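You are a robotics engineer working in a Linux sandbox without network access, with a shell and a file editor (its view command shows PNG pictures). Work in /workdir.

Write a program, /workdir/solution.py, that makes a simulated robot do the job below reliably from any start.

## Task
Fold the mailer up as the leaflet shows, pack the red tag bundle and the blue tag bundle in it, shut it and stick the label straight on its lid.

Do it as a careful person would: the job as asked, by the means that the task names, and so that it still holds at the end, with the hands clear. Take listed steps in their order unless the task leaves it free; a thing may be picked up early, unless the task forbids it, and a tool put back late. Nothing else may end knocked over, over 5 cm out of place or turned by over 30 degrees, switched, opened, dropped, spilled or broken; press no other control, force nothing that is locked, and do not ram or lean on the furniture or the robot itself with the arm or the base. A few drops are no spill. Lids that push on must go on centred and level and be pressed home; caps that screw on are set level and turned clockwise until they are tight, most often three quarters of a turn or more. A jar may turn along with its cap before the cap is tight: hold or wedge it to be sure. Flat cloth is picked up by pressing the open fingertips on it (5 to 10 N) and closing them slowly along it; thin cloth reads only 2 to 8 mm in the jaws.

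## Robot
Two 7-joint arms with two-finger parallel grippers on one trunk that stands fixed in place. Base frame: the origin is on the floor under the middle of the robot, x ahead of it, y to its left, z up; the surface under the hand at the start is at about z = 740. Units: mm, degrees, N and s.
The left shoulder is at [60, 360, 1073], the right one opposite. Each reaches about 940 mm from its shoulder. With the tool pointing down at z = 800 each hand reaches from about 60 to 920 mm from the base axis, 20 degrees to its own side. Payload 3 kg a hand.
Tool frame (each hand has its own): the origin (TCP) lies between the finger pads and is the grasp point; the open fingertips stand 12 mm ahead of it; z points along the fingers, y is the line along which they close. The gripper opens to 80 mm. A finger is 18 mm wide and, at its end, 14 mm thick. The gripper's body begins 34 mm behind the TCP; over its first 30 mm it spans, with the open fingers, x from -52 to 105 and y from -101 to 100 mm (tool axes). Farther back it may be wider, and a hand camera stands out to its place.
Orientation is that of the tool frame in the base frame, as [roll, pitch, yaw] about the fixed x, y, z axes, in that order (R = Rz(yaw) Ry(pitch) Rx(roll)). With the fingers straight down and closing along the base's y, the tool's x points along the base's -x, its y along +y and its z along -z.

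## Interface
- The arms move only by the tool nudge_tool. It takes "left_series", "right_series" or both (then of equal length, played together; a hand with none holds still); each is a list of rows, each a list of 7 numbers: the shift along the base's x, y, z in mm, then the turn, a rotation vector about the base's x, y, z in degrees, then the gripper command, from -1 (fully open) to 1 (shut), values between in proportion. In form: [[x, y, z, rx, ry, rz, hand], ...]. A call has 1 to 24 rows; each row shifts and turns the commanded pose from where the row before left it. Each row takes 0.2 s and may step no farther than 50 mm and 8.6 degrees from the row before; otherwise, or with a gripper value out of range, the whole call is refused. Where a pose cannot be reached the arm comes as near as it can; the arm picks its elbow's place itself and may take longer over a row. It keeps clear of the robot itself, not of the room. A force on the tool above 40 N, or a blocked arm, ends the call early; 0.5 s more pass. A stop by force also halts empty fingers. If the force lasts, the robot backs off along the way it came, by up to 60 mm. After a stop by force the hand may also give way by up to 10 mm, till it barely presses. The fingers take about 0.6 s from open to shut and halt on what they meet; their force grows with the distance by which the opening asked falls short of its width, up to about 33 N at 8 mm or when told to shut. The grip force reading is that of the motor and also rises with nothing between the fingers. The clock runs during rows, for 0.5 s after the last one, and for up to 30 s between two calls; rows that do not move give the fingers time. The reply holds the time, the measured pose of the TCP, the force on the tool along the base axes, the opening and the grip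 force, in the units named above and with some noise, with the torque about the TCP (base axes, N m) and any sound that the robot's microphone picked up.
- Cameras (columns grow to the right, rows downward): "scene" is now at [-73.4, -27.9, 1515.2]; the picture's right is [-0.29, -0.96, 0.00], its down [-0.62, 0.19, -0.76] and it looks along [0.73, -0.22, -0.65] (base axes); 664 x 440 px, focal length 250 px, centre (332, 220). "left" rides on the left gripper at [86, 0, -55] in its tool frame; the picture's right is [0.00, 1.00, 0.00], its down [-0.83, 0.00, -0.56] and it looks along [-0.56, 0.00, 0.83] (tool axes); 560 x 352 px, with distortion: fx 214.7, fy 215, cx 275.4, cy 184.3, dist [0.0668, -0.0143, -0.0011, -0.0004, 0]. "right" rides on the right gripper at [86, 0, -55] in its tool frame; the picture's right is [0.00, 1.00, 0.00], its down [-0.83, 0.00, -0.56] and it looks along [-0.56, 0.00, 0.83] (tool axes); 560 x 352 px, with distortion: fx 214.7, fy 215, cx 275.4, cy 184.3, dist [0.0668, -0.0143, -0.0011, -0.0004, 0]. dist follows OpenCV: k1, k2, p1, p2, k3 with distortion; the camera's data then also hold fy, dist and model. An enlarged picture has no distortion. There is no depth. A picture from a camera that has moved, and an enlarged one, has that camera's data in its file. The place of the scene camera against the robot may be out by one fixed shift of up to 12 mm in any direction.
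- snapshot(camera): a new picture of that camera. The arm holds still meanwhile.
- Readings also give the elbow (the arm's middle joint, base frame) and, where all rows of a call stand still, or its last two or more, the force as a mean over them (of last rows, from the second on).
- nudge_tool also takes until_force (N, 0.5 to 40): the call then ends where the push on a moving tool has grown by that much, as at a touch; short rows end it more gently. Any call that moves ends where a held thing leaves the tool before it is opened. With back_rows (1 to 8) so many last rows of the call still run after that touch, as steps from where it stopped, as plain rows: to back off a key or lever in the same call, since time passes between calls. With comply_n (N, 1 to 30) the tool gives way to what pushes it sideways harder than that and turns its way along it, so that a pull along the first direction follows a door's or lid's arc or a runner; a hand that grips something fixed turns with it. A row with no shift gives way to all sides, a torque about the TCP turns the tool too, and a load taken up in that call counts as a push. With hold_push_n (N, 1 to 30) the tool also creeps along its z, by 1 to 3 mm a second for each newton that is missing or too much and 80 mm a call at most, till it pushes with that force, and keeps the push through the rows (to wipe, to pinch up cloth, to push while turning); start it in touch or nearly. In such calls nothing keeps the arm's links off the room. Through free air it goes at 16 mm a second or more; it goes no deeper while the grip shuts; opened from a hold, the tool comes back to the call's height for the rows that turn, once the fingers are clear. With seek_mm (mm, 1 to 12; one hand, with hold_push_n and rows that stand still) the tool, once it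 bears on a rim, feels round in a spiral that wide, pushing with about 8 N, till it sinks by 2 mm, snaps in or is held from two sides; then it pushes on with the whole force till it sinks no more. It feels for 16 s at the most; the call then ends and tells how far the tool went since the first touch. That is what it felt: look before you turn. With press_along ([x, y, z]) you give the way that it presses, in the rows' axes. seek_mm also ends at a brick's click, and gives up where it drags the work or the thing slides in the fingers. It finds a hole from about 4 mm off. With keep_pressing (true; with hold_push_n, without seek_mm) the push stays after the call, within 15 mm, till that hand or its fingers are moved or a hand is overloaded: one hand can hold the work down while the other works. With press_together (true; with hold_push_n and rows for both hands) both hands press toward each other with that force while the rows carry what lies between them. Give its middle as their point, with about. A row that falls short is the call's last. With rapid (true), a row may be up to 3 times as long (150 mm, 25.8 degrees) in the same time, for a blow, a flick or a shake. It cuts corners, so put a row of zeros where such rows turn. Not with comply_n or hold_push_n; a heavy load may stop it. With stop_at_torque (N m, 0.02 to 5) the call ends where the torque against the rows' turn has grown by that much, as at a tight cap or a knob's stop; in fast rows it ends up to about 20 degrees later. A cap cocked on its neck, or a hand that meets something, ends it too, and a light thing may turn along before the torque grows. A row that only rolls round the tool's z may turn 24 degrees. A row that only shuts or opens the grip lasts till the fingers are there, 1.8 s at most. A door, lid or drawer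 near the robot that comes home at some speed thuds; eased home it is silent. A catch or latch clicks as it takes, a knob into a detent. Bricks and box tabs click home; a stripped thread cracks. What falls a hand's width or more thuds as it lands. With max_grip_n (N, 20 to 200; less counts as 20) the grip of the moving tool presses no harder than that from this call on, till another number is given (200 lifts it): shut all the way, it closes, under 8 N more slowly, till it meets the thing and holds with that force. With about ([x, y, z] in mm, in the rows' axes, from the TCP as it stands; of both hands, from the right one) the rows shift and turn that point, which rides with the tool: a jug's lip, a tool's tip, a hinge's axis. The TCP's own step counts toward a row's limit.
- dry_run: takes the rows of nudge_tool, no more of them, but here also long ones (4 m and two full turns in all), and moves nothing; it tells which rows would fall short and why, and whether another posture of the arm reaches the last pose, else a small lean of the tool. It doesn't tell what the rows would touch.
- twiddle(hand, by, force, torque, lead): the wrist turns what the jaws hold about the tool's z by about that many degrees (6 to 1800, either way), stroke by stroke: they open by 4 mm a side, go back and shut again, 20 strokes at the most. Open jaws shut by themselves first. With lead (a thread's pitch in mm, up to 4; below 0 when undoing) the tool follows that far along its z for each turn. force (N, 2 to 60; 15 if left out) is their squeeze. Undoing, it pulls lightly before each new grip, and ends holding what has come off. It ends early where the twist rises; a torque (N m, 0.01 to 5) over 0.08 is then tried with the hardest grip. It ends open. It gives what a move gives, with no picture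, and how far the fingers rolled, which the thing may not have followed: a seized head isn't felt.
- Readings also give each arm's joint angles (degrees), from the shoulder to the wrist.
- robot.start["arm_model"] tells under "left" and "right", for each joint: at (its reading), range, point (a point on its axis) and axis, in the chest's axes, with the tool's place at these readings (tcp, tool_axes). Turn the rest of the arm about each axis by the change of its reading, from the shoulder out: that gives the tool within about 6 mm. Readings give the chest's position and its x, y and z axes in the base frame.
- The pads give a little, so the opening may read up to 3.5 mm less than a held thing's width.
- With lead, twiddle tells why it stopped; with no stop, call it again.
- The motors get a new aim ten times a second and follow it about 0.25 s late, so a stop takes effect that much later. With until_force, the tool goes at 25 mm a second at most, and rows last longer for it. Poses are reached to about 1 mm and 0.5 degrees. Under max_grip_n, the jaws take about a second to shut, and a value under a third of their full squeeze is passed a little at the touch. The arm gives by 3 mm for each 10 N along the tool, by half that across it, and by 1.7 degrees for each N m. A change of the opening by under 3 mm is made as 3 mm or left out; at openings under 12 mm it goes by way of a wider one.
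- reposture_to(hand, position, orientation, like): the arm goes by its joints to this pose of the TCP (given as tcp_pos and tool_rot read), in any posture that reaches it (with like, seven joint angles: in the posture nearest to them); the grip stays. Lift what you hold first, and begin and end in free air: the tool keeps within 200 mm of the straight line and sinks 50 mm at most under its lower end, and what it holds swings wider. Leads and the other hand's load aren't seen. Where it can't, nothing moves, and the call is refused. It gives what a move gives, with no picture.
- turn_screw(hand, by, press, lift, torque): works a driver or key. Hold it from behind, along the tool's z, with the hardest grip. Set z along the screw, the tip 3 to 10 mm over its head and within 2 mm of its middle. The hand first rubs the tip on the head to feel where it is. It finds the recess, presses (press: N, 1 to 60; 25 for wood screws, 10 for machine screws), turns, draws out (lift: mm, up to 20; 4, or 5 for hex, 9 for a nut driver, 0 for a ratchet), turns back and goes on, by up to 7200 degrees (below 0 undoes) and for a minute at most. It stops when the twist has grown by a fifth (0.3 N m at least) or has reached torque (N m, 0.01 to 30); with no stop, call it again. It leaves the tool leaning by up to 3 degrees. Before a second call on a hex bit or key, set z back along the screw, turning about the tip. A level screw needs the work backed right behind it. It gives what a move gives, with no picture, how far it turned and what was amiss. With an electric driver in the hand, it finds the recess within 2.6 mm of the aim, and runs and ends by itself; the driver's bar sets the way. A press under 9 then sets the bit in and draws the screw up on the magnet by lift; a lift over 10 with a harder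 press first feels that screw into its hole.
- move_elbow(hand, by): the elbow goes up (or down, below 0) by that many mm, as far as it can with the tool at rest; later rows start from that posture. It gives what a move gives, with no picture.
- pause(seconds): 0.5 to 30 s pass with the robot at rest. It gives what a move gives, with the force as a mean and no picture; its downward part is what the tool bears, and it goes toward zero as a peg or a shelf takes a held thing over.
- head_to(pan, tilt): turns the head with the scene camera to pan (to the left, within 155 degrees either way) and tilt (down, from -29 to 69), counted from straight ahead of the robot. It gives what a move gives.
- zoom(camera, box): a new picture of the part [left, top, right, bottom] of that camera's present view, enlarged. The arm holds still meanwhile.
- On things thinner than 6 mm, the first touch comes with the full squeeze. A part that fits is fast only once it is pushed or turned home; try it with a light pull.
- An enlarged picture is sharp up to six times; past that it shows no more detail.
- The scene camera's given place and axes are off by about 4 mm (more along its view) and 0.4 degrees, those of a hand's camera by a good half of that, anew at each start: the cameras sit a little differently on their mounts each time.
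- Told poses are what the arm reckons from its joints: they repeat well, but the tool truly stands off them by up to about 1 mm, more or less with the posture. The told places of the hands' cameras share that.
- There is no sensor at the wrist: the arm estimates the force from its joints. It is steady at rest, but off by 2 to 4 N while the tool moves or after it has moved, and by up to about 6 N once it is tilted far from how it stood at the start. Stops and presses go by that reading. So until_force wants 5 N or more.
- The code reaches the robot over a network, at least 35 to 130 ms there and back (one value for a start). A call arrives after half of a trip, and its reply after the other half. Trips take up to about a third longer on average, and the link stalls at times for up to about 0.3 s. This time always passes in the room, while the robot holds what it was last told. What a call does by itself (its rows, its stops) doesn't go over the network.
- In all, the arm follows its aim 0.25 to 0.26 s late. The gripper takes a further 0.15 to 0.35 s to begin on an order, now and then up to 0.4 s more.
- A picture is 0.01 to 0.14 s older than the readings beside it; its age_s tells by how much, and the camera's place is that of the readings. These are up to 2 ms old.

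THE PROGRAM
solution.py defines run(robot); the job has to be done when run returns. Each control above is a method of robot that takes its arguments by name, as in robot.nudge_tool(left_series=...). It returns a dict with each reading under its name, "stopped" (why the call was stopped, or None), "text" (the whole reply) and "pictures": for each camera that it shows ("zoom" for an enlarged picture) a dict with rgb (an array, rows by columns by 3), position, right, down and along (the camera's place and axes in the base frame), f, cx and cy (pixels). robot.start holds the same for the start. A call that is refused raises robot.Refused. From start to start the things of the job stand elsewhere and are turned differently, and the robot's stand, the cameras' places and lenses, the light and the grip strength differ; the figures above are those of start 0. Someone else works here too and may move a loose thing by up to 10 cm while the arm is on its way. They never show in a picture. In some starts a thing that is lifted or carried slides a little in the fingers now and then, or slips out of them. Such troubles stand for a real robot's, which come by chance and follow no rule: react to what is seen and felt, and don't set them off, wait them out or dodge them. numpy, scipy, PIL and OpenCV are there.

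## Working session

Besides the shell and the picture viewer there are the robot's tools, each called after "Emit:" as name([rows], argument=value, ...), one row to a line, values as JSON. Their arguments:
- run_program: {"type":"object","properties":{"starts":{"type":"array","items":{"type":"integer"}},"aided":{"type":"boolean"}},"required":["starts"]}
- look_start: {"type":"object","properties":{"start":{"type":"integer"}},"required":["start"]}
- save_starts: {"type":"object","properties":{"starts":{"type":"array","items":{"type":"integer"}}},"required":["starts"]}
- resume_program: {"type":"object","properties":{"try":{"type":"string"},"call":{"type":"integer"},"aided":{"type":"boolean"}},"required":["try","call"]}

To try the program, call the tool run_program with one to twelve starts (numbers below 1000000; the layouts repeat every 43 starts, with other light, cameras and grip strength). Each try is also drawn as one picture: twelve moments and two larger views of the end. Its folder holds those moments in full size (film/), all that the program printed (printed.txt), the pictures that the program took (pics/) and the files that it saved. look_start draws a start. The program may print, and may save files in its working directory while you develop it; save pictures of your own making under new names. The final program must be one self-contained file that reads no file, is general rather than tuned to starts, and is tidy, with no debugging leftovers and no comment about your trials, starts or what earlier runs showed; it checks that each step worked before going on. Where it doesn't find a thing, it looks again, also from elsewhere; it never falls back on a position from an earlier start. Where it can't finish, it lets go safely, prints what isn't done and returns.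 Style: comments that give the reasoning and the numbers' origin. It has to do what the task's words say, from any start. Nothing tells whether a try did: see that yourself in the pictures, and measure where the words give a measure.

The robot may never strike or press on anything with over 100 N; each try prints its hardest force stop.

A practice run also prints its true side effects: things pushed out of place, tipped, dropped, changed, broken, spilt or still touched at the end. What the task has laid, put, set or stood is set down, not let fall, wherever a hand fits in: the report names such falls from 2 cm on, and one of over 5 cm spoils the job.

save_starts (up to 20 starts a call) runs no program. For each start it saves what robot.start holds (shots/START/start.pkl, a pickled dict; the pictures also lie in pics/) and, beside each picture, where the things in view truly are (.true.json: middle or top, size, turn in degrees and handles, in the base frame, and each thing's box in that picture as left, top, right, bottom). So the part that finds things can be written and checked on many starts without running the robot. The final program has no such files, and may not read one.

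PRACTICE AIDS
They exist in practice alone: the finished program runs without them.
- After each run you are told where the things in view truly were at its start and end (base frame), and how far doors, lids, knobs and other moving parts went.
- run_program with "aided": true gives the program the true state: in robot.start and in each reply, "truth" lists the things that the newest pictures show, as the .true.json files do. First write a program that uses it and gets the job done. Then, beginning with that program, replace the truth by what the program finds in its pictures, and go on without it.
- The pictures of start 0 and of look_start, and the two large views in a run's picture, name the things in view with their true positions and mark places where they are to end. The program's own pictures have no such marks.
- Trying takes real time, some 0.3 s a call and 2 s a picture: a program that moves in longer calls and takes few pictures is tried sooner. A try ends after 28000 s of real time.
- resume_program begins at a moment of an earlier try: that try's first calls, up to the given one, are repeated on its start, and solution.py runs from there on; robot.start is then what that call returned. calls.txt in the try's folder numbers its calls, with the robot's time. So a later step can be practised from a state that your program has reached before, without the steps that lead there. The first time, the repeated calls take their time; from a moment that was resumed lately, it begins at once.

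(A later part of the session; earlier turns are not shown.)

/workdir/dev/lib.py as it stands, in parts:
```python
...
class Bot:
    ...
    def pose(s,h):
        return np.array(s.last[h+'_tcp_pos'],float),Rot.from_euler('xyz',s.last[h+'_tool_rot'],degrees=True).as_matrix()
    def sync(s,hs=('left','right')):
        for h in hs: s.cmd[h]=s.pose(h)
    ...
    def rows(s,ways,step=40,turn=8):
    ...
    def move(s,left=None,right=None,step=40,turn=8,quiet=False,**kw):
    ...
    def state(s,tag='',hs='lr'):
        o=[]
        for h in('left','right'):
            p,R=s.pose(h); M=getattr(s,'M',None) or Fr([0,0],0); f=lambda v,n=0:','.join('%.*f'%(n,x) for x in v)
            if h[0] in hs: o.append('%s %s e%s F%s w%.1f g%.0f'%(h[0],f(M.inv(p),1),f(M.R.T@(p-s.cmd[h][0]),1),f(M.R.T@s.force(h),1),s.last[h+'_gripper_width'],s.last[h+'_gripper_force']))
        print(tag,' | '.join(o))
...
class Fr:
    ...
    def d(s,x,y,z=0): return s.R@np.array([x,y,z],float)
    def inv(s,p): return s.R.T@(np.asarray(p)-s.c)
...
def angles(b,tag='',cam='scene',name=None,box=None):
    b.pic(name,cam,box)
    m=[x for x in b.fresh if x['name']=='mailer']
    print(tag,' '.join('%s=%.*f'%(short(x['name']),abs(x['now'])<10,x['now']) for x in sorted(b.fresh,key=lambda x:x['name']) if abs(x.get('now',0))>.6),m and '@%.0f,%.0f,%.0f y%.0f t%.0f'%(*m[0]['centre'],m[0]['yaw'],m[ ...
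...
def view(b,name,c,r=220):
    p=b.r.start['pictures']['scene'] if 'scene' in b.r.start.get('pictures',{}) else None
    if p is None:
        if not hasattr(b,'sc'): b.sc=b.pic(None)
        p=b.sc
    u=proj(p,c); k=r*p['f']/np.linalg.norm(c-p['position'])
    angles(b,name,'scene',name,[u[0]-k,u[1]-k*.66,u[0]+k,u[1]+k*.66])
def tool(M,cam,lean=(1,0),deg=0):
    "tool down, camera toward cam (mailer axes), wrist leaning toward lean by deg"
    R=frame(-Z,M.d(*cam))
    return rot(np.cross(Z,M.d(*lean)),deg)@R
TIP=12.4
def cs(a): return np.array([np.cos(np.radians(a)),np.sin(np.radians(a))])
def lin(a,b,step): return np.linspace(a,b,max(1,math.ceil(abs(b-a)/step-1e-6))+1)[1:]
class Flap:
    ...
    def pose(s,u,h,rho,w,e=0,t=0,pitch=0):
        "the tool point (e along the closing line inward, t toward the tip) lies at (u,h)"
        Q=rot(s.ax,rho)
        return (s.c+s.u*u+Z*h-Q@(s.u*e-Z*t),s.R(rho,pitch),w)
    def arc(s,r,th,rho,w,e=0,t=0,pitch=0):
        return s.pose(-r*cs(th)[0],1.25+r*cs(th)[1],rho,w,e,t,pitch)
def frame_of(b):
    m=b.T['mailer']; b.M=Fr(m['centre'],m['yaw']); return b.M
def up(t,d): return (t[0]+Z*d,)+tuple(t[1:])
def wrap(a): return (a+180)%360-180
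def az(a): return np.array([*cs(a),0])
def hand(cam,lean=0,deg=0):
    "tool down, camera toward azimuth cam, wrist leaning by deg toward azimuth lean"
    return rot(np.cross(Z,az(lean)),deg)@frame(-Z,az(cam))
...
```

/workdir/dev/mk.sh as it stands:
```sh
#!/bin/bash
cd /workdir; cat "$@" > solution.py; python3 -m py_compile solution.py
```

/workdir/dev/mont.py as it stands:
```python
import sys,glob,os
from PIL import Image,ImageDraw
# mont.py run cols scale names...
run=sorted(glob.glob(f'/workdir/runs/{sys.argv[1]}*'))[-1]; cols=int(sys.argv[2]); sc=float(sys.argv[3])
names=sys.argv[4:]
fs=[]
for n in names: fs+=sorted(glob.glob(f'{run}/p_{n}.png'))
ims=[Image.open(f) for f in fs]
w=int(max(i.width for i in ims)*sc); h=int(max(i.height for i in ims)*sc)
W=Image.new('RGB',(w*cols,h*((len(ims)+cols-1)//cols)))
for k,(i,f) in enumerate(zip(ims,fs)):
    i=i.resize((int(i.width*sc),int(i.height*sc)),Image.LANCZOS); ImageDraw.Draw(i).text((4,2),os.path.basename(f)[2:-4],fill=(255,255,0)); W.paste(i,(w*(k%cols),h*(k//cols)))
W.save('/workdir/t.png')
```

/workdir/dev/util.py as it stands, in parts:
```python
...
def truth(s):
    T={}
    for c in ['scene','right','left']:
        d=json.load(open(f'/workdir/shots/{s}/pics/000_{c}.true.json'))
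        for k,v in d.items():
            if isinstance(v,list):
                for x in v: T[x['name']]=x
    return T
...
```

```bash
cd /workdir; cat > dev/lay.py <<'E'
import sys; sys.path.insert(0,'/workdir/dev')
from util import *
for s in range(43):
    T=truth(s); m=T.get('mailer'); 
    hp=[v for k,v in T.items() if 'head plate' in k]
    f=lambda n:('%d,%d,%d'%(*T[n]['centre'][:2],T[n]['yaw'])) if n in T else '-'
    print(s,'M',f('mailer'),'r',f('red tag bundle'),'b',f('blue tag bundle'),'F',f('label feeder'),'P',hp and '%d,%d'%tuple(hp[0]['centre'][:2]))
E
python3 dev/lay.py
```

```text
0 M 629,4,-129 r 679,325,60 b 569,293,33 F 632,-327,-71 P []
1 M 617,-200,-105 r 562,92,98 b 708,180,-44 F 685,-510,-115 P []
2 M 529,-86,-103 r 472,291,-146 b 621,186,-72 F - P 590,447
3 M 592,-66,5 r 485,238,-124 b 722,290,-43 F 699,-453,-98 P []
4 M 590,-105,-78 r 648,121,127 b 782,101,-89 F - P 690,347
5 M 506,-82,-97 r 572,227,-21 b 689,254,-158 F 651,-307,-110 P []
6 M 514,-87,114 r 412,217,177 b 592,102,129 F 444,-503,-73 P []
7 M 459,-136,-71 r 502,280,-11 b 687,122,-141 F 593,-445,-71 P []
8 M 511,-70,-59 r 380,292,126 b 573,160,-167 F 538,-351,-102 P []
9 M 561,-145,-88 r 630,182,-117 b 755,134,-159 F 764,-458,-119 P []
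10 M 591,-193,-83 r 522,95,-54 b 682,113,-79 F - P 640,397
11 M 531,-202,-71 r 472,177,-171 b 695,124,130 F - P 590,347
12 M 640,-126,-131 r 571,217,125 b 614,116,2 F - P []
13 M 601,-265,-90 r 561,92,62 b 674,244,-38 F - P 690,347
14 M 596,-138,43 r 702,124,107 b 470,174,-55 F 514,-527,-96 P []
15 M 495,-106,-112 r 471,216,-68 b 621,164,-43 F - P 540,447
16 M 454,-128,-113 r 639,157,-139 b 460,121,-161 F 612,-432,-55 P 540,397
17 M 592,-167,-101 r 693,151,84 b 815,-2,145 F - P []
18 M 502,-82,-65 r 694,129,-178 b 525,309,-39 F 578,-413,-73 P []
19 M 513,-108,-99 r 701,250,-53 b 696,105,29 F 716,-420,-94 P []
20 M 573,-86,36 r 493,199,-7 b 580,300,-168 F - P 590,447
21 M 592,-59,-55 r 517,329,54 b 534,224,-152 F 600,-405,-80 P []
22 M 395,-186,-79 r 385,119,-170 b 538,240,-139 F 629,-430,-106 P []
23 M 581,-50,-130 r 550,184,43 b 762,236,78 F 633,-423,-70 P []
24 M 598,-170,21 r 581,275,1 b 615,190,23 F 596,-466,-64 P []
25 M 594,1,-111 r 866,290,-177 b 770,162,-175 F 631,-370,-103 P []
26 M 698,-137,88 r 575,274,-75 b 555,92,-35 F 525,-521,-115 P []
27 M 488,-134,76 r 499,140,61 b 663,161,-44 F 475,-480,-62 P []
28 M 503,-114,-146 r 615,179,125 b 448,304,102 F 545,-475,-108 P []
29 M 576,-16,-60 r 516,302,23 b 661,292,-96 F - P 640,447
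30 M 413,-104,-43 r 339,216,-159 b 463,331,-8 F 537,-401,-81 P []
31 M 608,-138,46 r 538,344,-116 b 716,241,-28 F 648,-422,-101 P []
32 M 653,-91,39 r 558,207,-74 b 763,221,-38 F - P 640,397
33 M 642,30,157 r 541,202,-155 b 670,255,73 F 685,-365,-120 P 590,497
34 M 488,-69,-65 r 451,339,71 b 739,232,16 F 690,-263,-83 P 540,497
35 M 684,-133,6 r 765,275,85 b 541,167,-75 F 654,-457,-61 P []
36 M 616,-176,-109 r 648,236,-16 b 697,64,-164 F 601,-524,-69 P 640,397
37 M 568,-24,-107 r 760,146,-170 b 622,377,-140 F 632,-332,-58 P []
38 M 437,-99,-55 r 378,174,42 b 551,240,172 F 660,-464,-115 P []
39 M 521,-156,-102 r 504,138,-29 b 681,197,-118 F 555,-555,-86 P 540,347
40 M 467,-119,-80 r 501,184,-70 b 618,142,135 F 645,-400,-109 P []
41 M 588,-147,139 r 427,151,-23 b 625,184,-13 F 633,-377,-110 P []
42 M 466,-177,-30 r 552,198,-15 b 406,190,-63 F 459,-410,-106 P []
```

```bash
cd /workdir; cat > dev/e8.py <<'E'
def dry(b,**ways):
    out,cur=b.rows(ways,1e4,1e3)
    t=b.r.dry_run(**{h+'_series':v for h,v in out.items()})['text']
    return t.replace('\n',' ')[:230]
def run(robot):
    b=Bot(robot)
    b.move(left=([400,450,1000],hand(90)),right=([450,-250,950],hand(360,0,0)))
    for yaw in (-90,-60):
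      for y in (-200,-100,0):
        M=Fr([285+74 if yaw==-90 else 285+85,y],yaw)
        R=tool(M,(0,1),(0,-1),35)
        print(yaw,y,dry(b,right=[(M(0,-125,100),R),(M(0,-125,-12),R)]))
E
dev/mk.sh dev/lib.py dev/e8.py
```

```text
(no output)
```

Emit:
run_program(starts=[22], aided=true)

```text
start 22: the program ran to its end; ended at 6 s after 7 calls; force stops 0; side effects: none; picture: runs/049_start22/film.png
truly, at the start (base frame, mm): mailer middle [395.0, -186.0, 741.0], turned -79.0 degrees; red tag bundle middle [385.0, 119.0, 748.0], turned -170.0 degrees; mailer inside top [399.0, -185.0, 743.0], turned -79.0 degrees; blue tag bundle middle [538.0, 240.0, 748.0], turned -139.0 degrees; label middle [590.0, -419.0, 815.0], turned -106.0 degrees; label feeder middle [629.0, -430.0, 777.0], turned -106.0 degrees; mailer right back ear middle [496.0, -277.0, 741.0], turned to 0.0 degrees (shut 90.0, open 0.0); mailer right lid wing middle [575.0, -250.0, 741.0], turned to 0.0 degrees (shut 90.0, open 0.0); mailer right wall top middle [424.0, -332.0, 741.0], turned to 0.0 degrees (shut 90.0, open 0.0); mailer right inner wall middle [430.0, -363.0, 741.0], turned to 0.0 degrees (shut 90.0, open 0.0); mailer right outer wall middle [418.0, -301.0, 741.0], turned to -0.0 degrees (shut 90.0, open 0.0); mailer left lid wing middle [537.0, -58.0, 741.0], turned to 0.0 degrees (shut 90.0, open 0.0); mailer lid middle [556.0, -154.0, 741.0], turned to -0.0 degrees (shut 90.0, open 0.0); mailer back wall middle [476.0, -170.0, 741.0], turned to -0.0 degrees (shut 90.0, open 0.0); mailer left back ear middle [454.0, -64.0, 741.0], turned to 0.0 degrees (shut 90.0, open 0.0); mailer tuck flap middle [631.0, -139.0, 741.0], turned to -0.0 degrees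 (shut 90.0, open 0.0)
truly, at the end (base frame, mm): mailer middle [395.0, -186.0, 741.0], turned -79.0 degrees; red tag bundle middle [385.0, 119.0, 748.0], turned -170.0 degrees; mailer inside top [399.0, -185.0, 743.0], turned -79.0 degrees; blue tag bundle middle [538.0, 240.0, 748.0], turned -139.0 degrees; label middle [590.0, -419.0, 815.0], turned -106.0 degrees; mailer right back ear middle [496.0, -277.0, 741.0], turned to 0.0 degrees (shut 90.0, open 0.0); mailer right outer wall middle [418.0, -301.0, 741.0], turned to -0.0 degrees (shut 90.0, open 0.0); mailer back wall middle [476.0, -170.0, 741.0], turned to -0.0 degrees (shut 90.0, open 0.0); mailer right wall top middle [424.0, -332.0, 741.0], turned to 0.0 degrees (shut 90.0, open 0.0); mailer right inner wall middle [430.0, -363.0, 741.0], turned to 0.0 degrees (shut 90.0, open 0.0); mailer right lid wing middle [575.0, -250.0, 741.0], turned to 0.0 degrees (shut 90.0, open 0.0); mailer right front ear middle [337.0, -308.0, 741.0], turned to -0.0 degrees (shut 90.0, open 0.0); hole punch middle [435.0, 570.0, 770.0], turned -90.0 degrees; mailer lid middle [556.0, -154.0, 741.0], turned to -0.0 degrees (shut 90.0, open 0.0); mailer front wall middle [315.0, -202.0, 741.0], turned to 0.0 degrees (shut 90.0, open 0.0); stripper plate middle [490.0, 475.0, 756.0], turned 0.0 degrees
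truly, parts that move: mailer right back ear turns from 90 (shut) to 0 (open) degrees: 0 at the start, 0 to 0 on the way, 0 at the end; mailer right lid wing turns from 90 (shut) to 0 (open) degrees: 0 at the start, 0 to 0 on the way, 0 at the end; mailer right wall top turns from 90 (shut) to 0 (open) degrees: 0 at the start, 0 to 0 on the way, 0 at the end; mailer right inner wall turns from 90 (shut) to 0 (open) degrees: 0 at the start, 0 to 0 on the way, 0 at the end; mailer right outer wall turns from 90 (shut) to 0 (open) degrees: -0 at the start, -0 to -0 on the way, -0 at the end; mailer left lid wing turns from 90 (shut) to 0 (open) degrees: 0 at the start, 0 to 0 on the way, 0 at the end; mailer lid turns from 90 (shut) to 0 (open) degrees: -0 at the start, -0 to -0 on the way, -0 at the end; mailer back wall turns from 90 (shut) to 0 (open) degrees: -0 at the start, -0 to -0 on the way, -0 at the end
-90 -200 right hand would fall short: row 1, 2 (row 1: joint 4 at its end (1 is at the shoulder); short by 121.0 mm and 17.0 degrees; no clear posture reaches the last pose from here; it does with the tool turned by [-9.0, 11.0, -6.0] degr
-90 -100 right hand would fall short: row 2 (row 2: the arm would meet the robot's body; short by 5.0 mm and 0.0 degrees; no clear posture reaches the last pose from here; it does with the tool turned by [-9.0, 11.0, -6.0] degrees about th
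-90 0 right hand would fall short: row 2 (row 2: the arm would meet the robot's body; short by 5.0 mm and 0.0 degrees; no clear posture reaches the last pose from here; it does with the tool turned by [-9.0, 11.0, -6.0] degrees about th
-60 -200 right hand would fall short: row 1, 2 (row 1: joint 4 at its end (1 is at the shoulder); short by 143.0 mm and 30.0 degrees; no clear posture reaches the last pose from here; it does with the tool turned by [11.0, 6.0, 9.0] degree
-60 -100 every row is in reach
-60 0 every row is in reach
```

```bash
cd /workdir; cat > dev/s1.py <<'E'
def drag(b,goal,depth=2.5):
    RL,RR=hand(90,90,15),hand(270,270,15)
    for k in range(8):
        angles(b,'drag'); M=frame_of(b)
        turn=wrap(goal.yaw-M.yaw); c0=M(0,40,0); d=goal(0,40,0)-c0
        miss=(goal(-24,-111,0)-M(-24,-111,0))[0]
        if abs(turn)<10 and abs(miss)<7 and abs(d[1])<30: break
        da=np.clip(turn*1.25+8*np.sign(turn)*(abs(turn)>4),-70,70); n=np.linalg.norm(d); c1=c0+d*(1.1+4/n); r=105
        def at(s,z):
            c=c0+(c1-c0)*s; d=r*az(90+da*(s-.5))
            return (c+d+Z*z,RL,0),(c-d+Z*z,RR,0)
        def go(l,**kw): b.move(left=[x[0] for x in l],right=[x[1] for x in l],**kw)
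        go([at(0,150)]); go([at(0,23)]*2); b.sync(); go([at(0,16.8-depth)]*2,step=3)
        n=max(np.linalg.norm(c1-c0)+abs(np.radians(da))*r,1)/8
        go([at(s,16.8-depth) for s in lin(0,1,1/n)]); b.state('end')
        go([at(1,25)],step=4); go([at(1,120)])
        b.move(left=(b.cmd['left'][0]+[0,120,30],),right=(b.cmd['right'][0]+[0,-120,30],))
def edge_of(b):
    return {561:437,395:285,576:437}[round(b.T['mailer']['centre'][0])]
def run(robot):
    b=Bot(robot); drag(b,Fr([edge_of(b)+62,-110],-50))
E
cat > dev/s2.py <<'E'
XA=-24
def front_wall(b):
    M=frame_of(b)
    F=Flap(M(XA,-54,0),M.d(0,1),M.d(1,0)); L=57; w=40
    hold=lambda z:(M(XA,8,z),tool(M,(0,1),(0,1),27),80)
    hook=lambda th,rho=-35,s=16,out=0:F.arc(L+out,th,rho,w,-w/2,TIP-s)
    b.move(right=up(hook(-5,out=25),120),left=hold(150))
    b.move(right=[hook(-5,out=25)]*2,left=[hold(24)]*2); b.sync(); b.state('above')
    b.move(right=[hook(-8)]*2,left=[hold(12)]*2,step=6); b.state('down'); view(b,'b0',M(0,0,50))
    for a,c in((-8,20),(20,40),(40,55)):
        b.move(right=[hook(t) for t in lin(a,c,5)]); b.state(c); angles(b,'  ','right')
    pin=lambda th,w=0:F.arc(L-12,th,th-90,w)
    b.move(right=[pin(55,20),pin(55),pin(55)]); b.state('pinch'); view(b,'b1',M(0,0,50))
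    p,R=b.cmd['left']
    b.move(left=[(p-R[:,2]*20,),(M(-100,150,150),),(np.array([500,400,1000]),hand(90))])
    for a,c in((55,90),(90,110),(110,124)):
        b.move(right=[pin(t) for t in lin(a,c,5)]); b.state(c,'r'); angles(b)
    view(b,'b2',M(0,0,50))
    b.r.pause(seconds=4)
    b.move(right=[pin(t) for t in lin(124,90,6)]); b.state('90','r'); view(b,'b3',M(0,0,50))
def run(robot):
    b=Bot(robot); drag(b,Fr([edge_of(b)+62,-110],-50)); front_wall(b)
E
dev/mk.sh dev/lib.py dev/s1.py dev/s2.py
```

```text
(no output)
```

Emit:
run_program(starts=[9], aided=true)

```text
start 9: the program ran to its end; ended at 59 s after 41 calls; force stops 0; side effects: order box front is still touched; picture: runs/050_start9/film.png
truly, at the start (base frame, mm): mailer middle [561.0, -145.0, 741.0], turned -88.0 degrees; red tag bundle middle [630.0, 182.0, 748.0], turned -117.0 degrees; mailer inside top [565.0, -145.0, 743.0], turned -88.0 degrees; blue tag bundle middle [755.0, 134.0, 748.0], turned -159.0 degrees; label middle [728.0, -439.0, 815.0], turned -119.0 degrees; mailer right back ear middle [646.0, -251.0, 741.0], turned to 0.0 degrees (shut 90.0, open 0.0); mailer right wall top middle [566.0, -294.0, 741.0], turned to 0.0 degrees (shut 90.0, open 0.0); mailer right inner wall middle [567.0, -326.0, 741.0], turned to 0.0 degrees (shut 90.0, open 0.0); mailer right outer wall middle [565.0, -262.0, 741.0], turned to -0.0 degrees (shut 90.0, open 0.0); mailer right lid wing middle [728.0, -238.0, 741.0], turned to 0.0 degrees (shut 90.0, open 0.0); mailer right front ear middle [483.0, -257.0, 741.0], turned to -0.0 degrees (shut 90.0, open 0.0); mailer back wall middle [644.0, -143.0, 741.0], turned to -0.0 degrees (shut 90.0, open 0.0); label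 feeder middle [764.0, -458.0, 777.0], turned -119.0 degrees; mailer lid middle [724.0, -140.0, 741.0], turned to -0.0 degrees (shut 90.0, open 0.0); mailer left inner wall middle [555.0, 35.0, 741.0], turned to 0.0 degrees (shut 90.0, open 0.0); mailer front wall middle [479.0, -148.0, 741.0], turned to 0.0 degrees (shut 90.0, open 0.0)
truly, at the end (base frame, mm): mailer middle [496.0, -113.0, 742.0], turned -54.0 degrees; red tag bundle middle [630.0, 182.0, 748.0], turned -117.0 degrees; mailer inside top [500.0, -111.0, 743.0], turned -54.0 degrees; blue tag bundle middle [755.0, 134.0, 748.0], turned -159.0 degrees; label middle [728.0, -439.0, 815.0], turned -119.0 degrees; mailer front wall middle [453.0, -145.0, 770.0], turned to 90.1 degrees (shut 90.0, open 0.0); mailer left front ear middle [389.0, -57.0, 769.0], turned to 0.0 degrees (shut 90.0, open 0.0); mailer left outer wall middle [427.0, -18.0, 742.0], turned to 0.2 degrees (shut 90.0, open 0.0); mailer right front ear middle [517.0, -232.0, 769.0], turned to 0.0 degrees (shut 90.0, open 0.0); mailer left wall top middle [408.0, 7.0, 742.0], turned to -0.0 degrees (shut 90.0, open 0.0); mailer back wall middle [563.0, -64.0, 742.0], turned to -0.1 degrees (shut 90.0, open 0.0); mailer right outer wall middle [565.0, -207.0, 742.0], turned to 0.1 degrees (shut 90.0, open 0.0); mailer left back ear middle [498.0, 23.0, 742.0], turned to 0.1 degrees (shut 90.0, open 0.0); mailer left inner wall middle [390.0, 32.0, 742.0], turned to -0.0 degrees (shut 90.0, open 0.0); mailer right wall top middle [584.0, -233.0, 742.0], turned to 0.0 degrees (shut 90.0, open 0.0); mailer right back ear middle [626.0, -153.0, 742.0], turned to 0.0 degrees (shut 90.0, open 0.0)
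truly, parts that move: mailer right back ear turns from 90 (shut) to 0 (open) degrees: 0 at the start, 0 to 0 on the way, 0 at the end; mailer right wall top turns from 90 (shut) to 0 (open) degrees: 0 at the start, 0 to 0 on the way, 0 at the end; mailer right inner wall turns from 90 (shut) to 0 (open) degrees: 0 at the start, 0 to 0 on the way, 0 at the end; mailer right outer wall turns from 90 (shut) to 0 (open) degrees: -0 at the start, -0 to 0.2 on the way, 0.1 at the end; mailer right lid wing turns from 90 (shut) to 0 (open) degrees: 0 at the start, 0 to 0 on the way, 0 at the end; mailer right front ear turns from 90 (shut) to 0 (open) degrees: -0 at the start, -0 to -0 on the way, 0 at the end; mailer back wall turns from 90 (shut) to 0 (open) degrees: -0 at the start, -0.1 to 0.8 on the way, -0.1 at the end; mailer lid turns from 90 (shut) to 0 (open) degrees: -0 at the start, -0 to -0 on the way, -0 at the end
drag  @561,-145,741 y-88 t0
end l -165.2,-82.5,16.9 e0.0,2.3,2.6 F-0.5,1.9,6.0 w0.0 g30 | r 25.4,7.0,17.3 e1.4,0.5,3.0 F4.9,0.4,5.5 w0.0 g29
drag  @503,-101,742 y-43 t0
end l -48.3,112.5,16.8 e-0.1,-0.3,2.5 F-3.1,0.7,6.3 w0.0 g29 | r 72.5,-58.1,17.4 e1.3,2.0,3.1 F-0.4,3.2,6.0 w0.0 g29
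drag  @496,-113,742 y-54 t0
above l -23.6,7.8,24.4 e0.0,0.0,0.0 F-0.3,-1.4,-0.7 w79.7 g0 | r -23.7,-117.2,3.3 e0.0,0.0,0.0 F2.1,-0.9,0.8 w40.0 g0
down l -23.6,8.4,17.4 e0.4,0.4,5.4 F-5.7,-3.9,12.3 w79.9 g1 | r -24.4,-91.6,2.3 e-0.4,0.4,0.5 F0.1,0.3,1.9 w40.0 g0
b0  @496,-113,741 y-54 t0
20 l -23.0,9.5,17.9 e1.0,1.5,5.9 F-4.9,-1.9,14.4 w79.8 g0 | r -24.3,-89.8,29.2 e-0.3,-0.6,-0.1 F3.6,-1.1,-4.6 w40.6 g2
   BW=0.8 FW=17 @497,-113,742 y-54 t1
40 l -22.8,9.9,17.5 e1.2,1.9,5.5 F-3.5,-0.9,12.3 w79.8 g0 | r -23.6,-79.9,46.0 e0.4,-0.7,-0.4 F0.8,-3.2,-3.6 w40.6 g2
   FW=38 @498,-113,742 y-54 t0
55 l -22.8,10.0,17.4 e1.2,2.0,5.4 F-3.5,-1.1,12.6 w79.8 g1 | r -23.8,-69.5,56.2 e0.2,-1.2,-0.3 F2.8,-2.5,-1.1 w40.6 g2
   FW=54 @498,-113,742 y-54 t0
pinch l -22.8,10.0,17.4 e1.2,2.0,5.4 F-3.4,-1.1,12.2 w79.8 g0 | r -24.5,-79.8,38.4 e-0.5,0.1,0.3 F0.4,3.6,0.7 w2.8 g40
b1 FW=54 @498,-113,741 y-54 t0
90 r -24.3,-53.9,47.6 e-0.3,0.1,1.4 F-0.6,-2.7,6.2 w2.8 g40
 FW=89 @497,-113,741 y-54 t0
110 r -24.6,-38.3,45.1 e-0.6,0.4,1.6 F0.2,0.4,6.9 w2.8 g40
 FW=110 @496,-113,741 y-54 t0
124 r -24.2,-28.5,40.1 e-0.2,0.3,1.5 F-0.4,-2.1,7.0 w2.8 g40
 FW=124 @496,-113,741 y-54 t0
b2 FW=124 @496,-113,741 y-54 t0
90 r -24.4,-53.5,47.8 e-0.4,0.5,1.5 F-1.5,-1.6,7.5 w2.8 g40
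b3 FW=90 @496,-113,742 y-54 t0
```

```bash
cd /workdir; python3 dev/mont.py 050 2 0.75 b0 b1 b2 b3; tail -2 runs/050*/calls.txt
```

```text
40 59.2 s nudge_tool
41 59.4 s zoom
```

View /workdir/t.png

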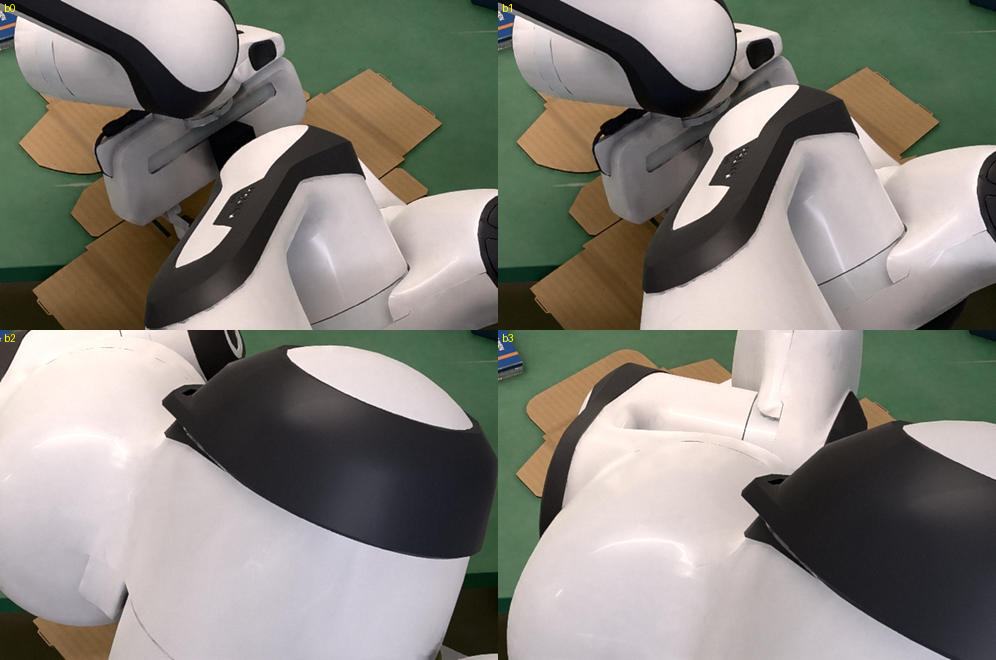

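```bash
cd /workdir; cat > dev/s2.py <<'E'
XA=-24
def front_wall(b):
    M=frame_of(b)
    F=Flap(M(XA,-54,0),M.d(0,1),M.d(1,0)); L=57; w=40
    hold=lambda z,y=8:(M(XA,y,z),tool(M,(0,1),(0,1),27),80)
    hook=lambda th,rho=-35,s=16,out=0:F.arc(L+out,th,rho,w,-w/2,TIP-s)
    b.move(right=up(hook(-5,out=25),120),left=hold(150))
    b.move(right=[hook(-5,out=25)]*2,left=[hold(24)]*2); b.sync()
    b.move(right=[hook(-8)]*2,left=[hold(12)]*2,step=6)
    b.move(right=[hook(t) for t in lin(-8,55,5)]); b.state('55')
    pin=lambda th,w=0:F.arc(L-12,th,th-90,w)
    b.move(right=[pin(55,20),pin(55),pin(55)]); b.state('pinch')
    b.move(left=[hold(30),hold(30,85),hold(22,85)]); b.move(left=[hold(9.5,85)]*2,step=4); b.state('hold')
    w=26
    push=lambda th:F.arc(46,th,-32,w,-w/2+1.25,TIP)
    b.move(right=[pin(55,w)]+[push(58)]*2); b.state('open'); angles(b,'  ','right')
    for a,c in((58,90),(90,120),(120,150)):
        b.move(right=[push(t) for t in lin(a,c,5)]); b.state(c); angles(b,'  ','right')
    b.r.pause(seconds=4)
    b.move(right=[push(t) for t in lin(150,80,10)]); b.state('back'); angles(b,'  ','right')
    b.move(left=[hold(40,85),hold(120,180),(np.array([500,400,1000]),hand(90))])
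    b.move(right=[pin(80,w),pin(88,w),pin(88),pin(88)]); b.state('pinch','r'); angles(b,'  ','right')
    return M
def run(robot):
    b=Bot(robot); angles(b); front_wall(b)
E
dev/mk.sh dev/lib.py dev/s1.py dev/s2.py; grep -n snapshot runs/050*/calls.txt
```

```text
1:1 0.1 s snapshot
10:10 16.8 s snapshot
18:18 27.6 s snapshot
24:24 38.1 s snapshot
26:26 39.7 s snapshot
28:28 41.1 s snapshot
33:33 49.3 s snapshot
35:35 50.9 s snapshot
37:37 52.3 s snapshot
```

Emit:
resume_program(try="050_start9", call=17, aided=true)

```text
start 9: the program ran to its end; ended at 66 s after 22 calls; force stops 0; side effects: order box front is still touched; picture: runs/051_start9/film.png
truly, at the start (base frame, mm): mailer middle [561.0, -145.0, 741.0], turned -88.0 degrees; red tag bundle middle [630.0, 182.0, 748.0], turned -117.0 degrees; mailer inside top [565.0, -145.0, 743.0], turned -88.0 degrees; blue tag bundle middle [755.0, 134.0, 748.0], turned -159.0 degrees; label middle [728.0, -439.0, 815.0], turned -119.0 degrees; mailer right back ear middle [646.0, -251.0, 741.0], turned to 0.0 degrees (shut 90.0, open 0.0); mailer right wall top middle [566.0, -294.0, 741.0], turned to 0.0 degrees (shut 90.0, open 0.0); mailer right inner wall middle [567.0, -326.0, 741.0], turned to 0.0 degrees (shut 90.0, open 0.0); mailer right outer wall middle [565.0, -262.0, 741.0], turned to -0.0 degrees (shut 90.0, open 0.0); mailer right lid wing middle [728.0, -238.0, 741.0], turned to 0.0 degrees (shut 90.0, open 0.0); mailer right front ear middle [483.0, -257.0, 741.0], turned to -0.0 degrees (shut 90.0, open 0.0); mailer back wall middle [644.0, -143.0, 741.0], turned to -0.0 degrees (shut 90.0, open 0.0); label feeder middle [764.0, -458.0, 777.0], turned -119.0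 degrees; mailer lid middle [724.0, -140.0, 741.0], turned to -0.0 degrees (shut 90.0, open 0.0); mailer left inner wall middle [555.0, 35.0, 741.0], turned to 0.0 degrees (shut 90.0, open 0.0); mailer front wall middle [479.0, -148.0, 741.0], turned to 0.0 degrees (shut 90.0, open 0.0)
truly, at the end (base frame, mm): mailer middle [533.0, -89.0, 742.0], turned -53.0 degrees; red tag bundle middle [630.0, 182.0, 748.0], turned -117.0 degrees; mailer inside top [536.0, -87.0, 744.0], turned -53.0 degrees; blue tag bundle middle [759.0, 136.0, 748.0], turned -158.0 degrees; label middle [728.0, -439.0, 815.0], turned -119.0 degrees; mailer front wall middle [470.0, -137.0, 757.0], turned to 28.6 degrees (shut 90.0, open 0.0); mailer left front ear middle [405.0, -50.0, 757.0], turned to -0.0 degrees (shut 90.0, open 0.0); mailer left outer wall middle [462.0, 4.0, 743.0], turned to 0.3 degrees (shut 90.0, open 0.0); mailer right front ear middle [537.0, -223.0, 757.0], turned to 0.0 degrees (shut 90.0, open 0.0); mailer left wall top middle [443.0, 29.0, 743.0], turned to -0.0 degrees (shut 90.0, open 0.0); mailer right outer wall middle [604.0, -183.0, 743.0], turned to 0.3 degrees (shut 90.0, open 0.0); mailer left inner wall middle [424.0, 54.0, 743.0], turned to -0.0 degrees (shut 90.0, open 0.0); mailer back wall middle [599.0, -39.0, 743.0], turned to 3.0 degrees (shut 90.0, open 0.0); mailer left back ear middle [532.0, 46.0, 743.0], turned to 0.1 degrees (shut 90.0, open 0.0); mailer right wall top middle [623.0, -208.0, 743.0], turned to 0.0 degrees (shut 90.0, open 0.0); mailer right back ear middle [663.0, -127.0, 742.0], turned to 0.0 degrees (shut 90.0, open 0.0)
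truly, parts that move: mailer right back ear turns from 90 (shut) to 0 (open) degrees: 0 at the start, 0 to 0 on the way, 0 at the end; mailer right wall top turns from 90 (shut) to 0 (open) degrees: 0 at the start, 0 to 0 on the way, 0 at the end; mailer right inner wall turns from 90 (shut) to 0 (open) degrees: 0 at the start, 0 to 0 on the way, -0 at the end; mailer right outer wall turns from 90 (shut) to 0 (open) degrees: -0 at the start, -0 to 2.6 on the way, 0.3 at the end; mailer right lid wing turns from 90 (shut) to 0 (open) degrees: 0 at the start, 0 to 0 on the way, 0 at the end; mailer right front ear turns from 90 (shut) to 0 (open) degrees: -0 at the start, -0 to -0 on the way, 0 at the end; mailer back wall turns from 90 (shut) to 0 (open) degrees: -0 at the start, -0 to 16.6 on the way, 3 at the end; mailer lid turns from 90 (shut) to 0 (open) degrees: -0 at the start, -0 to 0.3 on the way, 0 at the end
  @496,-113,742 y-54 t0
55 l -22.3,10.0,17.4 e1.7,2.0,5.4 F-3.0,0.1,10.9 w79.8 g0 | r -23.7,-69.7,56.3 e0.3,-1.4,-0.2 F1.0,-2.9,-0.8 w40.6 g2
pinch l -22.2,10.1,17.4 e1.8,2.1,5.4 F-3.0,0.1,10.8 w79.8 g1 | r -23.6,-79.5,38.8 e0.4,0.3,0.7 F1.3,1.1,4.0 w2.8 g40
hold l -24.0,85.8,17.1 e-0.0,0.8,7.6 F-8.2,-2.2,15.7 w79.8 g0 | r -23.6,-79.6,38.8 e0.4,0.2,0.7 F1.2,1.8,4.3 w2.8 g40
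open l -23.6,86.1,17.2 e0.4,1.1,7.7 F-5.9,-1.6,15.6 w79.8 g1 | r -23.3,-75.5,56.5 e0.7,-0.5,-0.5 F0.0,-0.1,-0.9 w26.0 g1
   BW=9.9 FW=33 @499,-113,751 y-54 t10
90 l -23.2,86.5,17.2 e0.8,1.5,7.7 F-4.9,-1.4,15.1 w79.8 g0 | r -23.6,-52.3,63.8 e0.4,-1.7,-0.2 F1.5,-5.6,-0.9 w26.4 g2
   BW=16 FW=43 LOW=0.7 @501,-112,757 y-54 t16
120 l -22.7,91.5,17.5 e1.3,6.5,8.0 F-2.8,8.0,12.0 w79.8 g0 | r -21.8,-32.5,58.8 e2.2,-4.9,1.0 F2.6,-14.9,3.7 w27.4 g6
   BW=17 FW=44 LOW=3.0 ROW=2.6 @514,-103,757 y-53 t17
150 l -22.7,91.2,17.1 e1.3,6.2,7.6 F-2.8,8.8,14.1 w79.7 g0 | r -21.3,-16.4,41.6 e2.7,-5.6,0.6 F3.6,-15.3,3.4 w27.2 g6
   BW=7.2 FW=53 LOW=1.7 ROW=1.5 @529,-92,748 y-52 t7
back l -22.4,90.1,17.2 e1.6,5.1,7.7 F-3.4,5.5,14.8 w79.7 g0 | r -24.2,-58.5,63.4 e-0.2,0.1,0.1 F1.2,2.6,-1.8 w25.8 g0
   BW=3.5 FW=29 LOW=0.9 ROW=0.9 @528,-93,745 y-52 t3
pinch r -23.8,-55.7,45.6 e0.2,-0.1,-0.6 F1.6,1.0,1.0 w0.0 g31
   BW=3.0 FW=29 @533,-89,742 y-53 t1
```

```bash
cd /workdir; cat > dev/s2.py <<'E'
XA=-24; XB=-35
def front_wall(b):
    M=frame_of(b)
    F=Flap(M(XA,-54,0),M.d(0,1),M.d(1,0)); L=57; w=40
    hold=lambda z,y=8:(M(XA,y,z),tool(M,(0,1),(0,1),27),80)
    hook=lambda th,rho=-35,s=16,out=0:F.arc(L+out,th,rho,w,-w/2,TIP-s)
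    b.move(right=up(hook(-5,out=25),120),left=hold(150))
    b.move(right=[hook(-5,out=25)]*2,left=[hold(24)]*2); b.sync()
    b.move(right=[hook(-8)]*2,left=[hold(12)]*2,step=6)
    b.move(right=[hook(t) for t in lin(-8,55,5)]); b.state('55')
    pin=lambda th,w=0:F.arc(46,th,th-90,w)
    b.move(right=[pin(55,20),pin(55),pin(55)]); b.state('pinch')
    b.move(left=[hold(40,20),hold(150,150),(np.array([500,400,1000]),hand(90))])
    b.move(right=[pin(t) for t in lin(55,126,5)]); b.state('126','r')
    b.r.pause(seconds=5)
    b.move(right=[pin(t) for t in lin(126,75,6)]); b.state('75','r'); angles(b,'  ','right')
def front_pinch(G,h,beta,rel=75,w=0):
    return Flap(G(XA,-54,h),G.d(0,1),G.d(1,0)).arc(46,rel-beta,rel-beta-90,w)
def tuck_pinch(G,c,th,w=0,back=0,lag=0,x=XB):
    "c: the back crease (y,z)"
    F=Flap(G(x,*c),G.d(0,-1),G.d(np.sign(x),0))
    e=162*np.array([-cs(th)[0],cs(th)[1]])+(39+back)*np.array([-cs(th-lag)[0],cs(th-lag)[1]])
    return F.pose(e[0],e[1]+1.25,th-lag-90,w,pitch=18)
def back_wall(b):
    G=b.M=Fr([520,-80],-15); h=50; beta=35
    crease=lambda h,be:(-54+108*cs(be)[0],h+108*cs(be)[1])
    b.move(right=up(b.cmd['right'],h+20),step=20)
    b.move(right=[front_pinch(G,h+20,10),front_pinch(G,h,beta)],left=tuck_pinch(G,crease(h,beta),beta-2,80,70),step=25,turn=6); b.state('air'); angles(b,'  ','left',name='c0')
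    print({k:G.inv(v['centre']) for k,v in b.T.items() if 'tuck' in k})
    b.move(left=[tuck_pinch(G,crease(h,beta),beta-2,80)]); b.move(left=[tuck_pinch(G,crease(h,beta),beta,0)]*4); b.state('pinch')
    path=[(h*(1-s),beta*(1-s),beta+15*s) for s in lin(0,1,.12)]+[(-.5,0,t) for t in lin(beta+15,88,5)]
    for part in(path[:9],path[9:]):
        b.move(right=[front_pinch(G,hh,be) for hh,be,th in part],left=[tuck_pinch(G,crease(hh,be),th) for hh,be,th in part]); b.state('fold'); angles(b,'  ','left')
    p,R,_=front_pinch(G,0,0)
    b.move(right=[(p,R,30)]*3+[(p-R[:,2]*50,),(p+G.d(0,-100,120),),(np.array([450,-450,1000]),hand(270))]); b.state('left'); angles(b,'  ')
    G2=b.M=Fr([540,-80],-55)
    b.move(left=[tuck_pinch(G,(54,15),88),tuck_pinch(G2,(54,15),88),tuck_pinch(G2,(54,-2),90)],step=20,turn=6); b.state('G2','l'); angles(b,'  ')
    over=lambda th:tuck_pinch(G2,(54,-2),th,lag=(th-90)*.2)
    for a,c in((90,120),(120,150)):
        b.move(left=[over(t) for t in lin(a,c,4)]); b.state(c,'l'); angles(b,'  ')
    view(b,'c1',G2(0,0,50)); b.r.pause(seconds=5)
    b.move(left=[over(t) for t in lin(150,90,6)]); b.state('90','l'); view(b,'c2',G2(0,0,50))
def run(robot):
    b=Bot(robot); angles(b); front_wall(b); back_wall(b)
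E
dev/mk.sh dev/lib.py dev/s1.py dev/s2.py
```

```text
(no output)
```

Emit:
resume_program(try="050_start9", call=17, aided=true)

```text
start 9: the program ran to its end; ended at 75 s after 19 calls; force stops 0; side effects: order box front is still touched; picture: runs/052_start9/film.png
truly, at the start (base frame, mm): mailer middle [561.0, -145.0, 741.0], turned -88.0 degrees; red tag bundle middle [630.0, 182.0, 748.0], turned -117.0 degrees; mailer inside top [565.0, -145.0, 743.0], turned -88.0 degrees; blue tag bundle middle [755.0, 134.0, 748.0], turned -159.0 degrees; label middle [728.0, -439.0, 815.0], turned -119.0 degrees; mailer right back ear middle [646.0, -251.0, 741.0], turned to 0.0 degrees (shut 90.0, open 0.0); mailer right wall top middle [566.0, -294.0, 741.0], turned to 0.0 degrees (shut 90.0, open 0.0); mailer right inner wall middle [567.0, -326.0, 741.0], turned to 0.0 degrees (shut 90.0, open 0.0); mailer right outer wall middle [565.0, -262.0, 741.0], turned to -0.0 degrees (shut 90.0, open 0.0); mailer right lid wing middle [728.0, -238.0, 741.0], turned to 0.0 degrees (shut 90.0, open 0.0); mailer right front ear middle [483.0, -257.0, 741.0], turned to -0.0 degrees (shut 90.0, open 0.0); mailer back wall middle [644.0, -143.0, 741.0], turned to -0.0 degrees (shut 90.0, open 0.0); label feeder middle [764.0, -458.0, 777.0], turned -119.0 degrees; mailer lid middle [724.0, -140.0, 741.0], turned to -0.0 degrees (shut 90.0, open 0.0); mailer left inner wall middle [555.0, 35.0, 741.0], turned to 0.0 degrees (shut 90.0, open 0.0); mailer front wall middle [479.0, -148.0, 741.0], turned to 0.0 degrees (shut 90.0, open 0.0)
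truly, at the end (base frame, mm): mailer middle [520.0, -80.0, 742.0], turned -15.0 degrees; red tag bundle middle [634.0, 217.0, 748.0], turned -118.0 degrees; mailer inside top [521.0, -76.0, 743.0], turned -15.0 degrees; blue tag bundle middle [755.0, 134.0, 748.0], turned -159.0 degrees; label middle [728.0, -439.0, 815.0], turned -119.0 degrees; mailer front wall middle [504.0, -139.0, 769.0], turned to 74.6 degrees (shut 90.0, open 0.0); mailer left outer wall middle [407.0, -50.0, 741.0], turned to -0.0 degrees (shut 90.0, open 0.0); mailer right front ear middle [609.0, -167.0, 768.0], turned to 0.0 degrees (shut 90.0, open 0.0); mailer left wall top middle [376.0, -41.0, 741.0], turned to -0.0 degrees (shut 90.0, open 0.0); mailer back wall middle [541.0, 0.0, 742.0], turned to -0.0 degrees (shut 90.0, open 0.0); mailer right outer wall middle [633.0, -110.0, 742.0], turned to 0.1 degrees (shut 90.0, open 0.0); mailer left inner wall middle [346.0, -33.0, 741.0], turned to -0.0 degrees (shut 90.0, open 0.0); mailer left back ear middle [436.0, 27.0, 742.0], turned to 0.1 degrees (shut 90.0, open 0.0); mailer right wall top middle [664.0, -119.0, 742.0], turned to 0.0 degrees (shut 90.0, open 0.0); mailer lid middle [563.0, 78.0, 742.0], turned to 0.5 degrees (shut 90.0, open 0.0); mailer right back ear middle [646.0, -30.0, 742.0], turned to 0.1 degrees (shut 90.0, open 0.0)
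truly, parts that move: mailer right back ear turns from 90 (shut) to 0 (open) degrees: 0 at the start, 0 to 0.1 on the way, 0.1 at the end; mailer right wall top turns from 90 (shut) to 0 (open) degrees: 0 at the start, 0 to 0 on the way, 0 at the end; mailer right inner wall turns from 90 (shut) to 0 (open) degrees: 0 at the start, 0 to 0 on the way, 0 at the end; mailer right outer wall turns from 90 (shut) to 0 (open) degrees: -0 at the start, -0 to 0.1 on the way, 0.1 at the end; mailer right lid wing turns from 90 (shut) to 0 (open) degrees: 0 at the start, 0 to 0 on the way, 0 at the end; mailer right front ear turns from 90 (shut) to 0 (open) degrees: -0 at the start, -0 to -0 on the way, 0 at the end; mailer back wall turns from 90 (shut) to 0 (open) degrees: -0 at the start, -0.7 to 0.1 on the way, -0 at the end; mailer lid turns from 90 (shut) to 0 (open) degrees: -0 at the start, -0 to 0.5 on the way, 0.5 at the end
  @496,-113,742 y-54 t0
55 l -23.3,8.9,17.4 e0.7,0.9,5.4 F-4.1,1.2,14.0 w79.7 g0 | r -23.5,-70.2,56.5 e0.5,-2.0,0.0 F0.8,-1.7,-3.2 w40.6 g2
pinch l -23.3,9.0,17.4 e0.7,1.0,5.4 F-3.9,1.1,14.1 w79.7 g0 | r -23.7,-80.6,40.1 e0.3,-0.2,1.2 F0.3,2.5,2.7 w2.8 g40
126 r -24.1,-27.1,40.7 e-0.1,-0.1,2.2 F-3.1,-0.6,7.2 w2.8 g40
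75 r -23.8,-66.1,48.0 e0.2,-0.2,2.3 F0.4,1.8,8.1 w2.8 g40
   FW=75 @496,-112,742 y-54 t0
air l -35.6,262.1,259.0 e-0.6,0.4,-1.8 F1.3,2.8,-1.5 w79.7 g0 | r -23.6,-89.6,80.5 e0.4,-0.3,-0.3 F3.2,1.3,-0.1 w2.8 g40
   BW=-0.7 FW=37 @520,-79,786 y-15 t3
{'mailer tuck flap': array([137.5, 147.6,   2. ])}
pinch l -36.3,200.0,227.4 e-1.3,0.9,-1.1 F-1.3,1.2,-0.8 w0.0 g31 | r -23.4,-89.7,80.4 e0.6,-0.5,-0.4 F3.0,1.4,0.9 w2.8 g40
fold l -36.4,184.2,153.7 e-1.4,1.0,-1.5 F0.1,1.7,-0.5 w0.0 g31 | r -24.0,-67.0,48.4 e0.0,-1.1,2.7 F0.8,-0.2,9.2 w2.8 g40
   FW=75 @520,-80,742 y-15 t0
   ! ['left hand out of reach, approached as far as the arm can: row 6 (row 6: the arm would meet the other arm; short by 17.0 mm and 5.0 degrees)']
ABORT l -36.4,113.2,191.9 e0.0,0.0,0.0 F0.0,1.9,2.3 w0.0 g30 | r -23.8,-67.0,48.4 e0.0,0.0,0.0 F-1.4,-0.4,10.4 w2.8 g40
```

```bash
cd /workdir; ls runs/052*/film; python3 -c "
from PIL import Image
import glob
for f in sorted(glob.glob('runs/052*/film/*'))[-3:]: print(f,Image.open(f).size)
print(Image.open(glob.glob('runs/052*/film.png')[0]).size)"; cat dev/geo.py | head -40
```

```text
00_26s.png
01_28s.png
02_28s.png
03_33s.png
04_41s.png
05_47s.png
06_47s.png
07_57s.png
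08_66s.png
09_73s.png
10_73s.png
11_75s.png
runs/052_start9/film/09_73s.png (640, 400)
runs/052_start9/film/10_73s.png (640, 400)
runs/052_start9/film/11_75s.png (640, 400)
(1280, 1000)
import sys; sys.path.insert(0,'/workdir/dev')
from util import *
from collections import defaultdict
D=defaultdict(list)
for s in range(43):
    T=truth(s); m=T['mailer']; a=np.radians(m['yaw']); R=np.array([[np.cos(a),np.sin(a)],[-np.sin(a),np.cos(a)]])
    for n,x in T.items():
        if n.startswith('mailer') and 'leaflet' not in n:
            for k in('centre','pivot','top'):
                if k in x: D[n,k].append([*(R@(np.array(x[k][:2])-m['centre'][:2])),x[k][2]])
            if 'handles' in x: D[n,'h'].append([*(R@(np.array(x['handles'][0][:2])-m['centre'][:2])),0])
    if 'mailer leaflet' in T: print(s,T['mailer leaflet'])
for k in sorted(D): print(k,len(D[k]),np.mean(D[k],0).round(1),np.std(D[k],0).round(1))
ims=[]
for s in range(43):
    p=start(s)['pictures']['scene']
    im=plane(p,[1200,600,740],[0,-5,0],[-5,0,0],300,200)
    for x in range(200,1201,200): cv2.line(im,(0,(1200-x)//5),(6,(1200-x)//5),(255,255,0))
    cv2.line(im,(120,190),(120,200),(255,255,0))
    cv2.putText(im,str(s),(10,15),0,.5,(255,0,0),2); ims.append(im)
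ims+= [ims[0]*0]*5
for k in range(2):
    Image.fromarray(np.vstack([np.hstack(ims[24*k+6*i:24*k+6*i+6]) for i in range(4)])).save(f'/workdir/t{k}.png')
```

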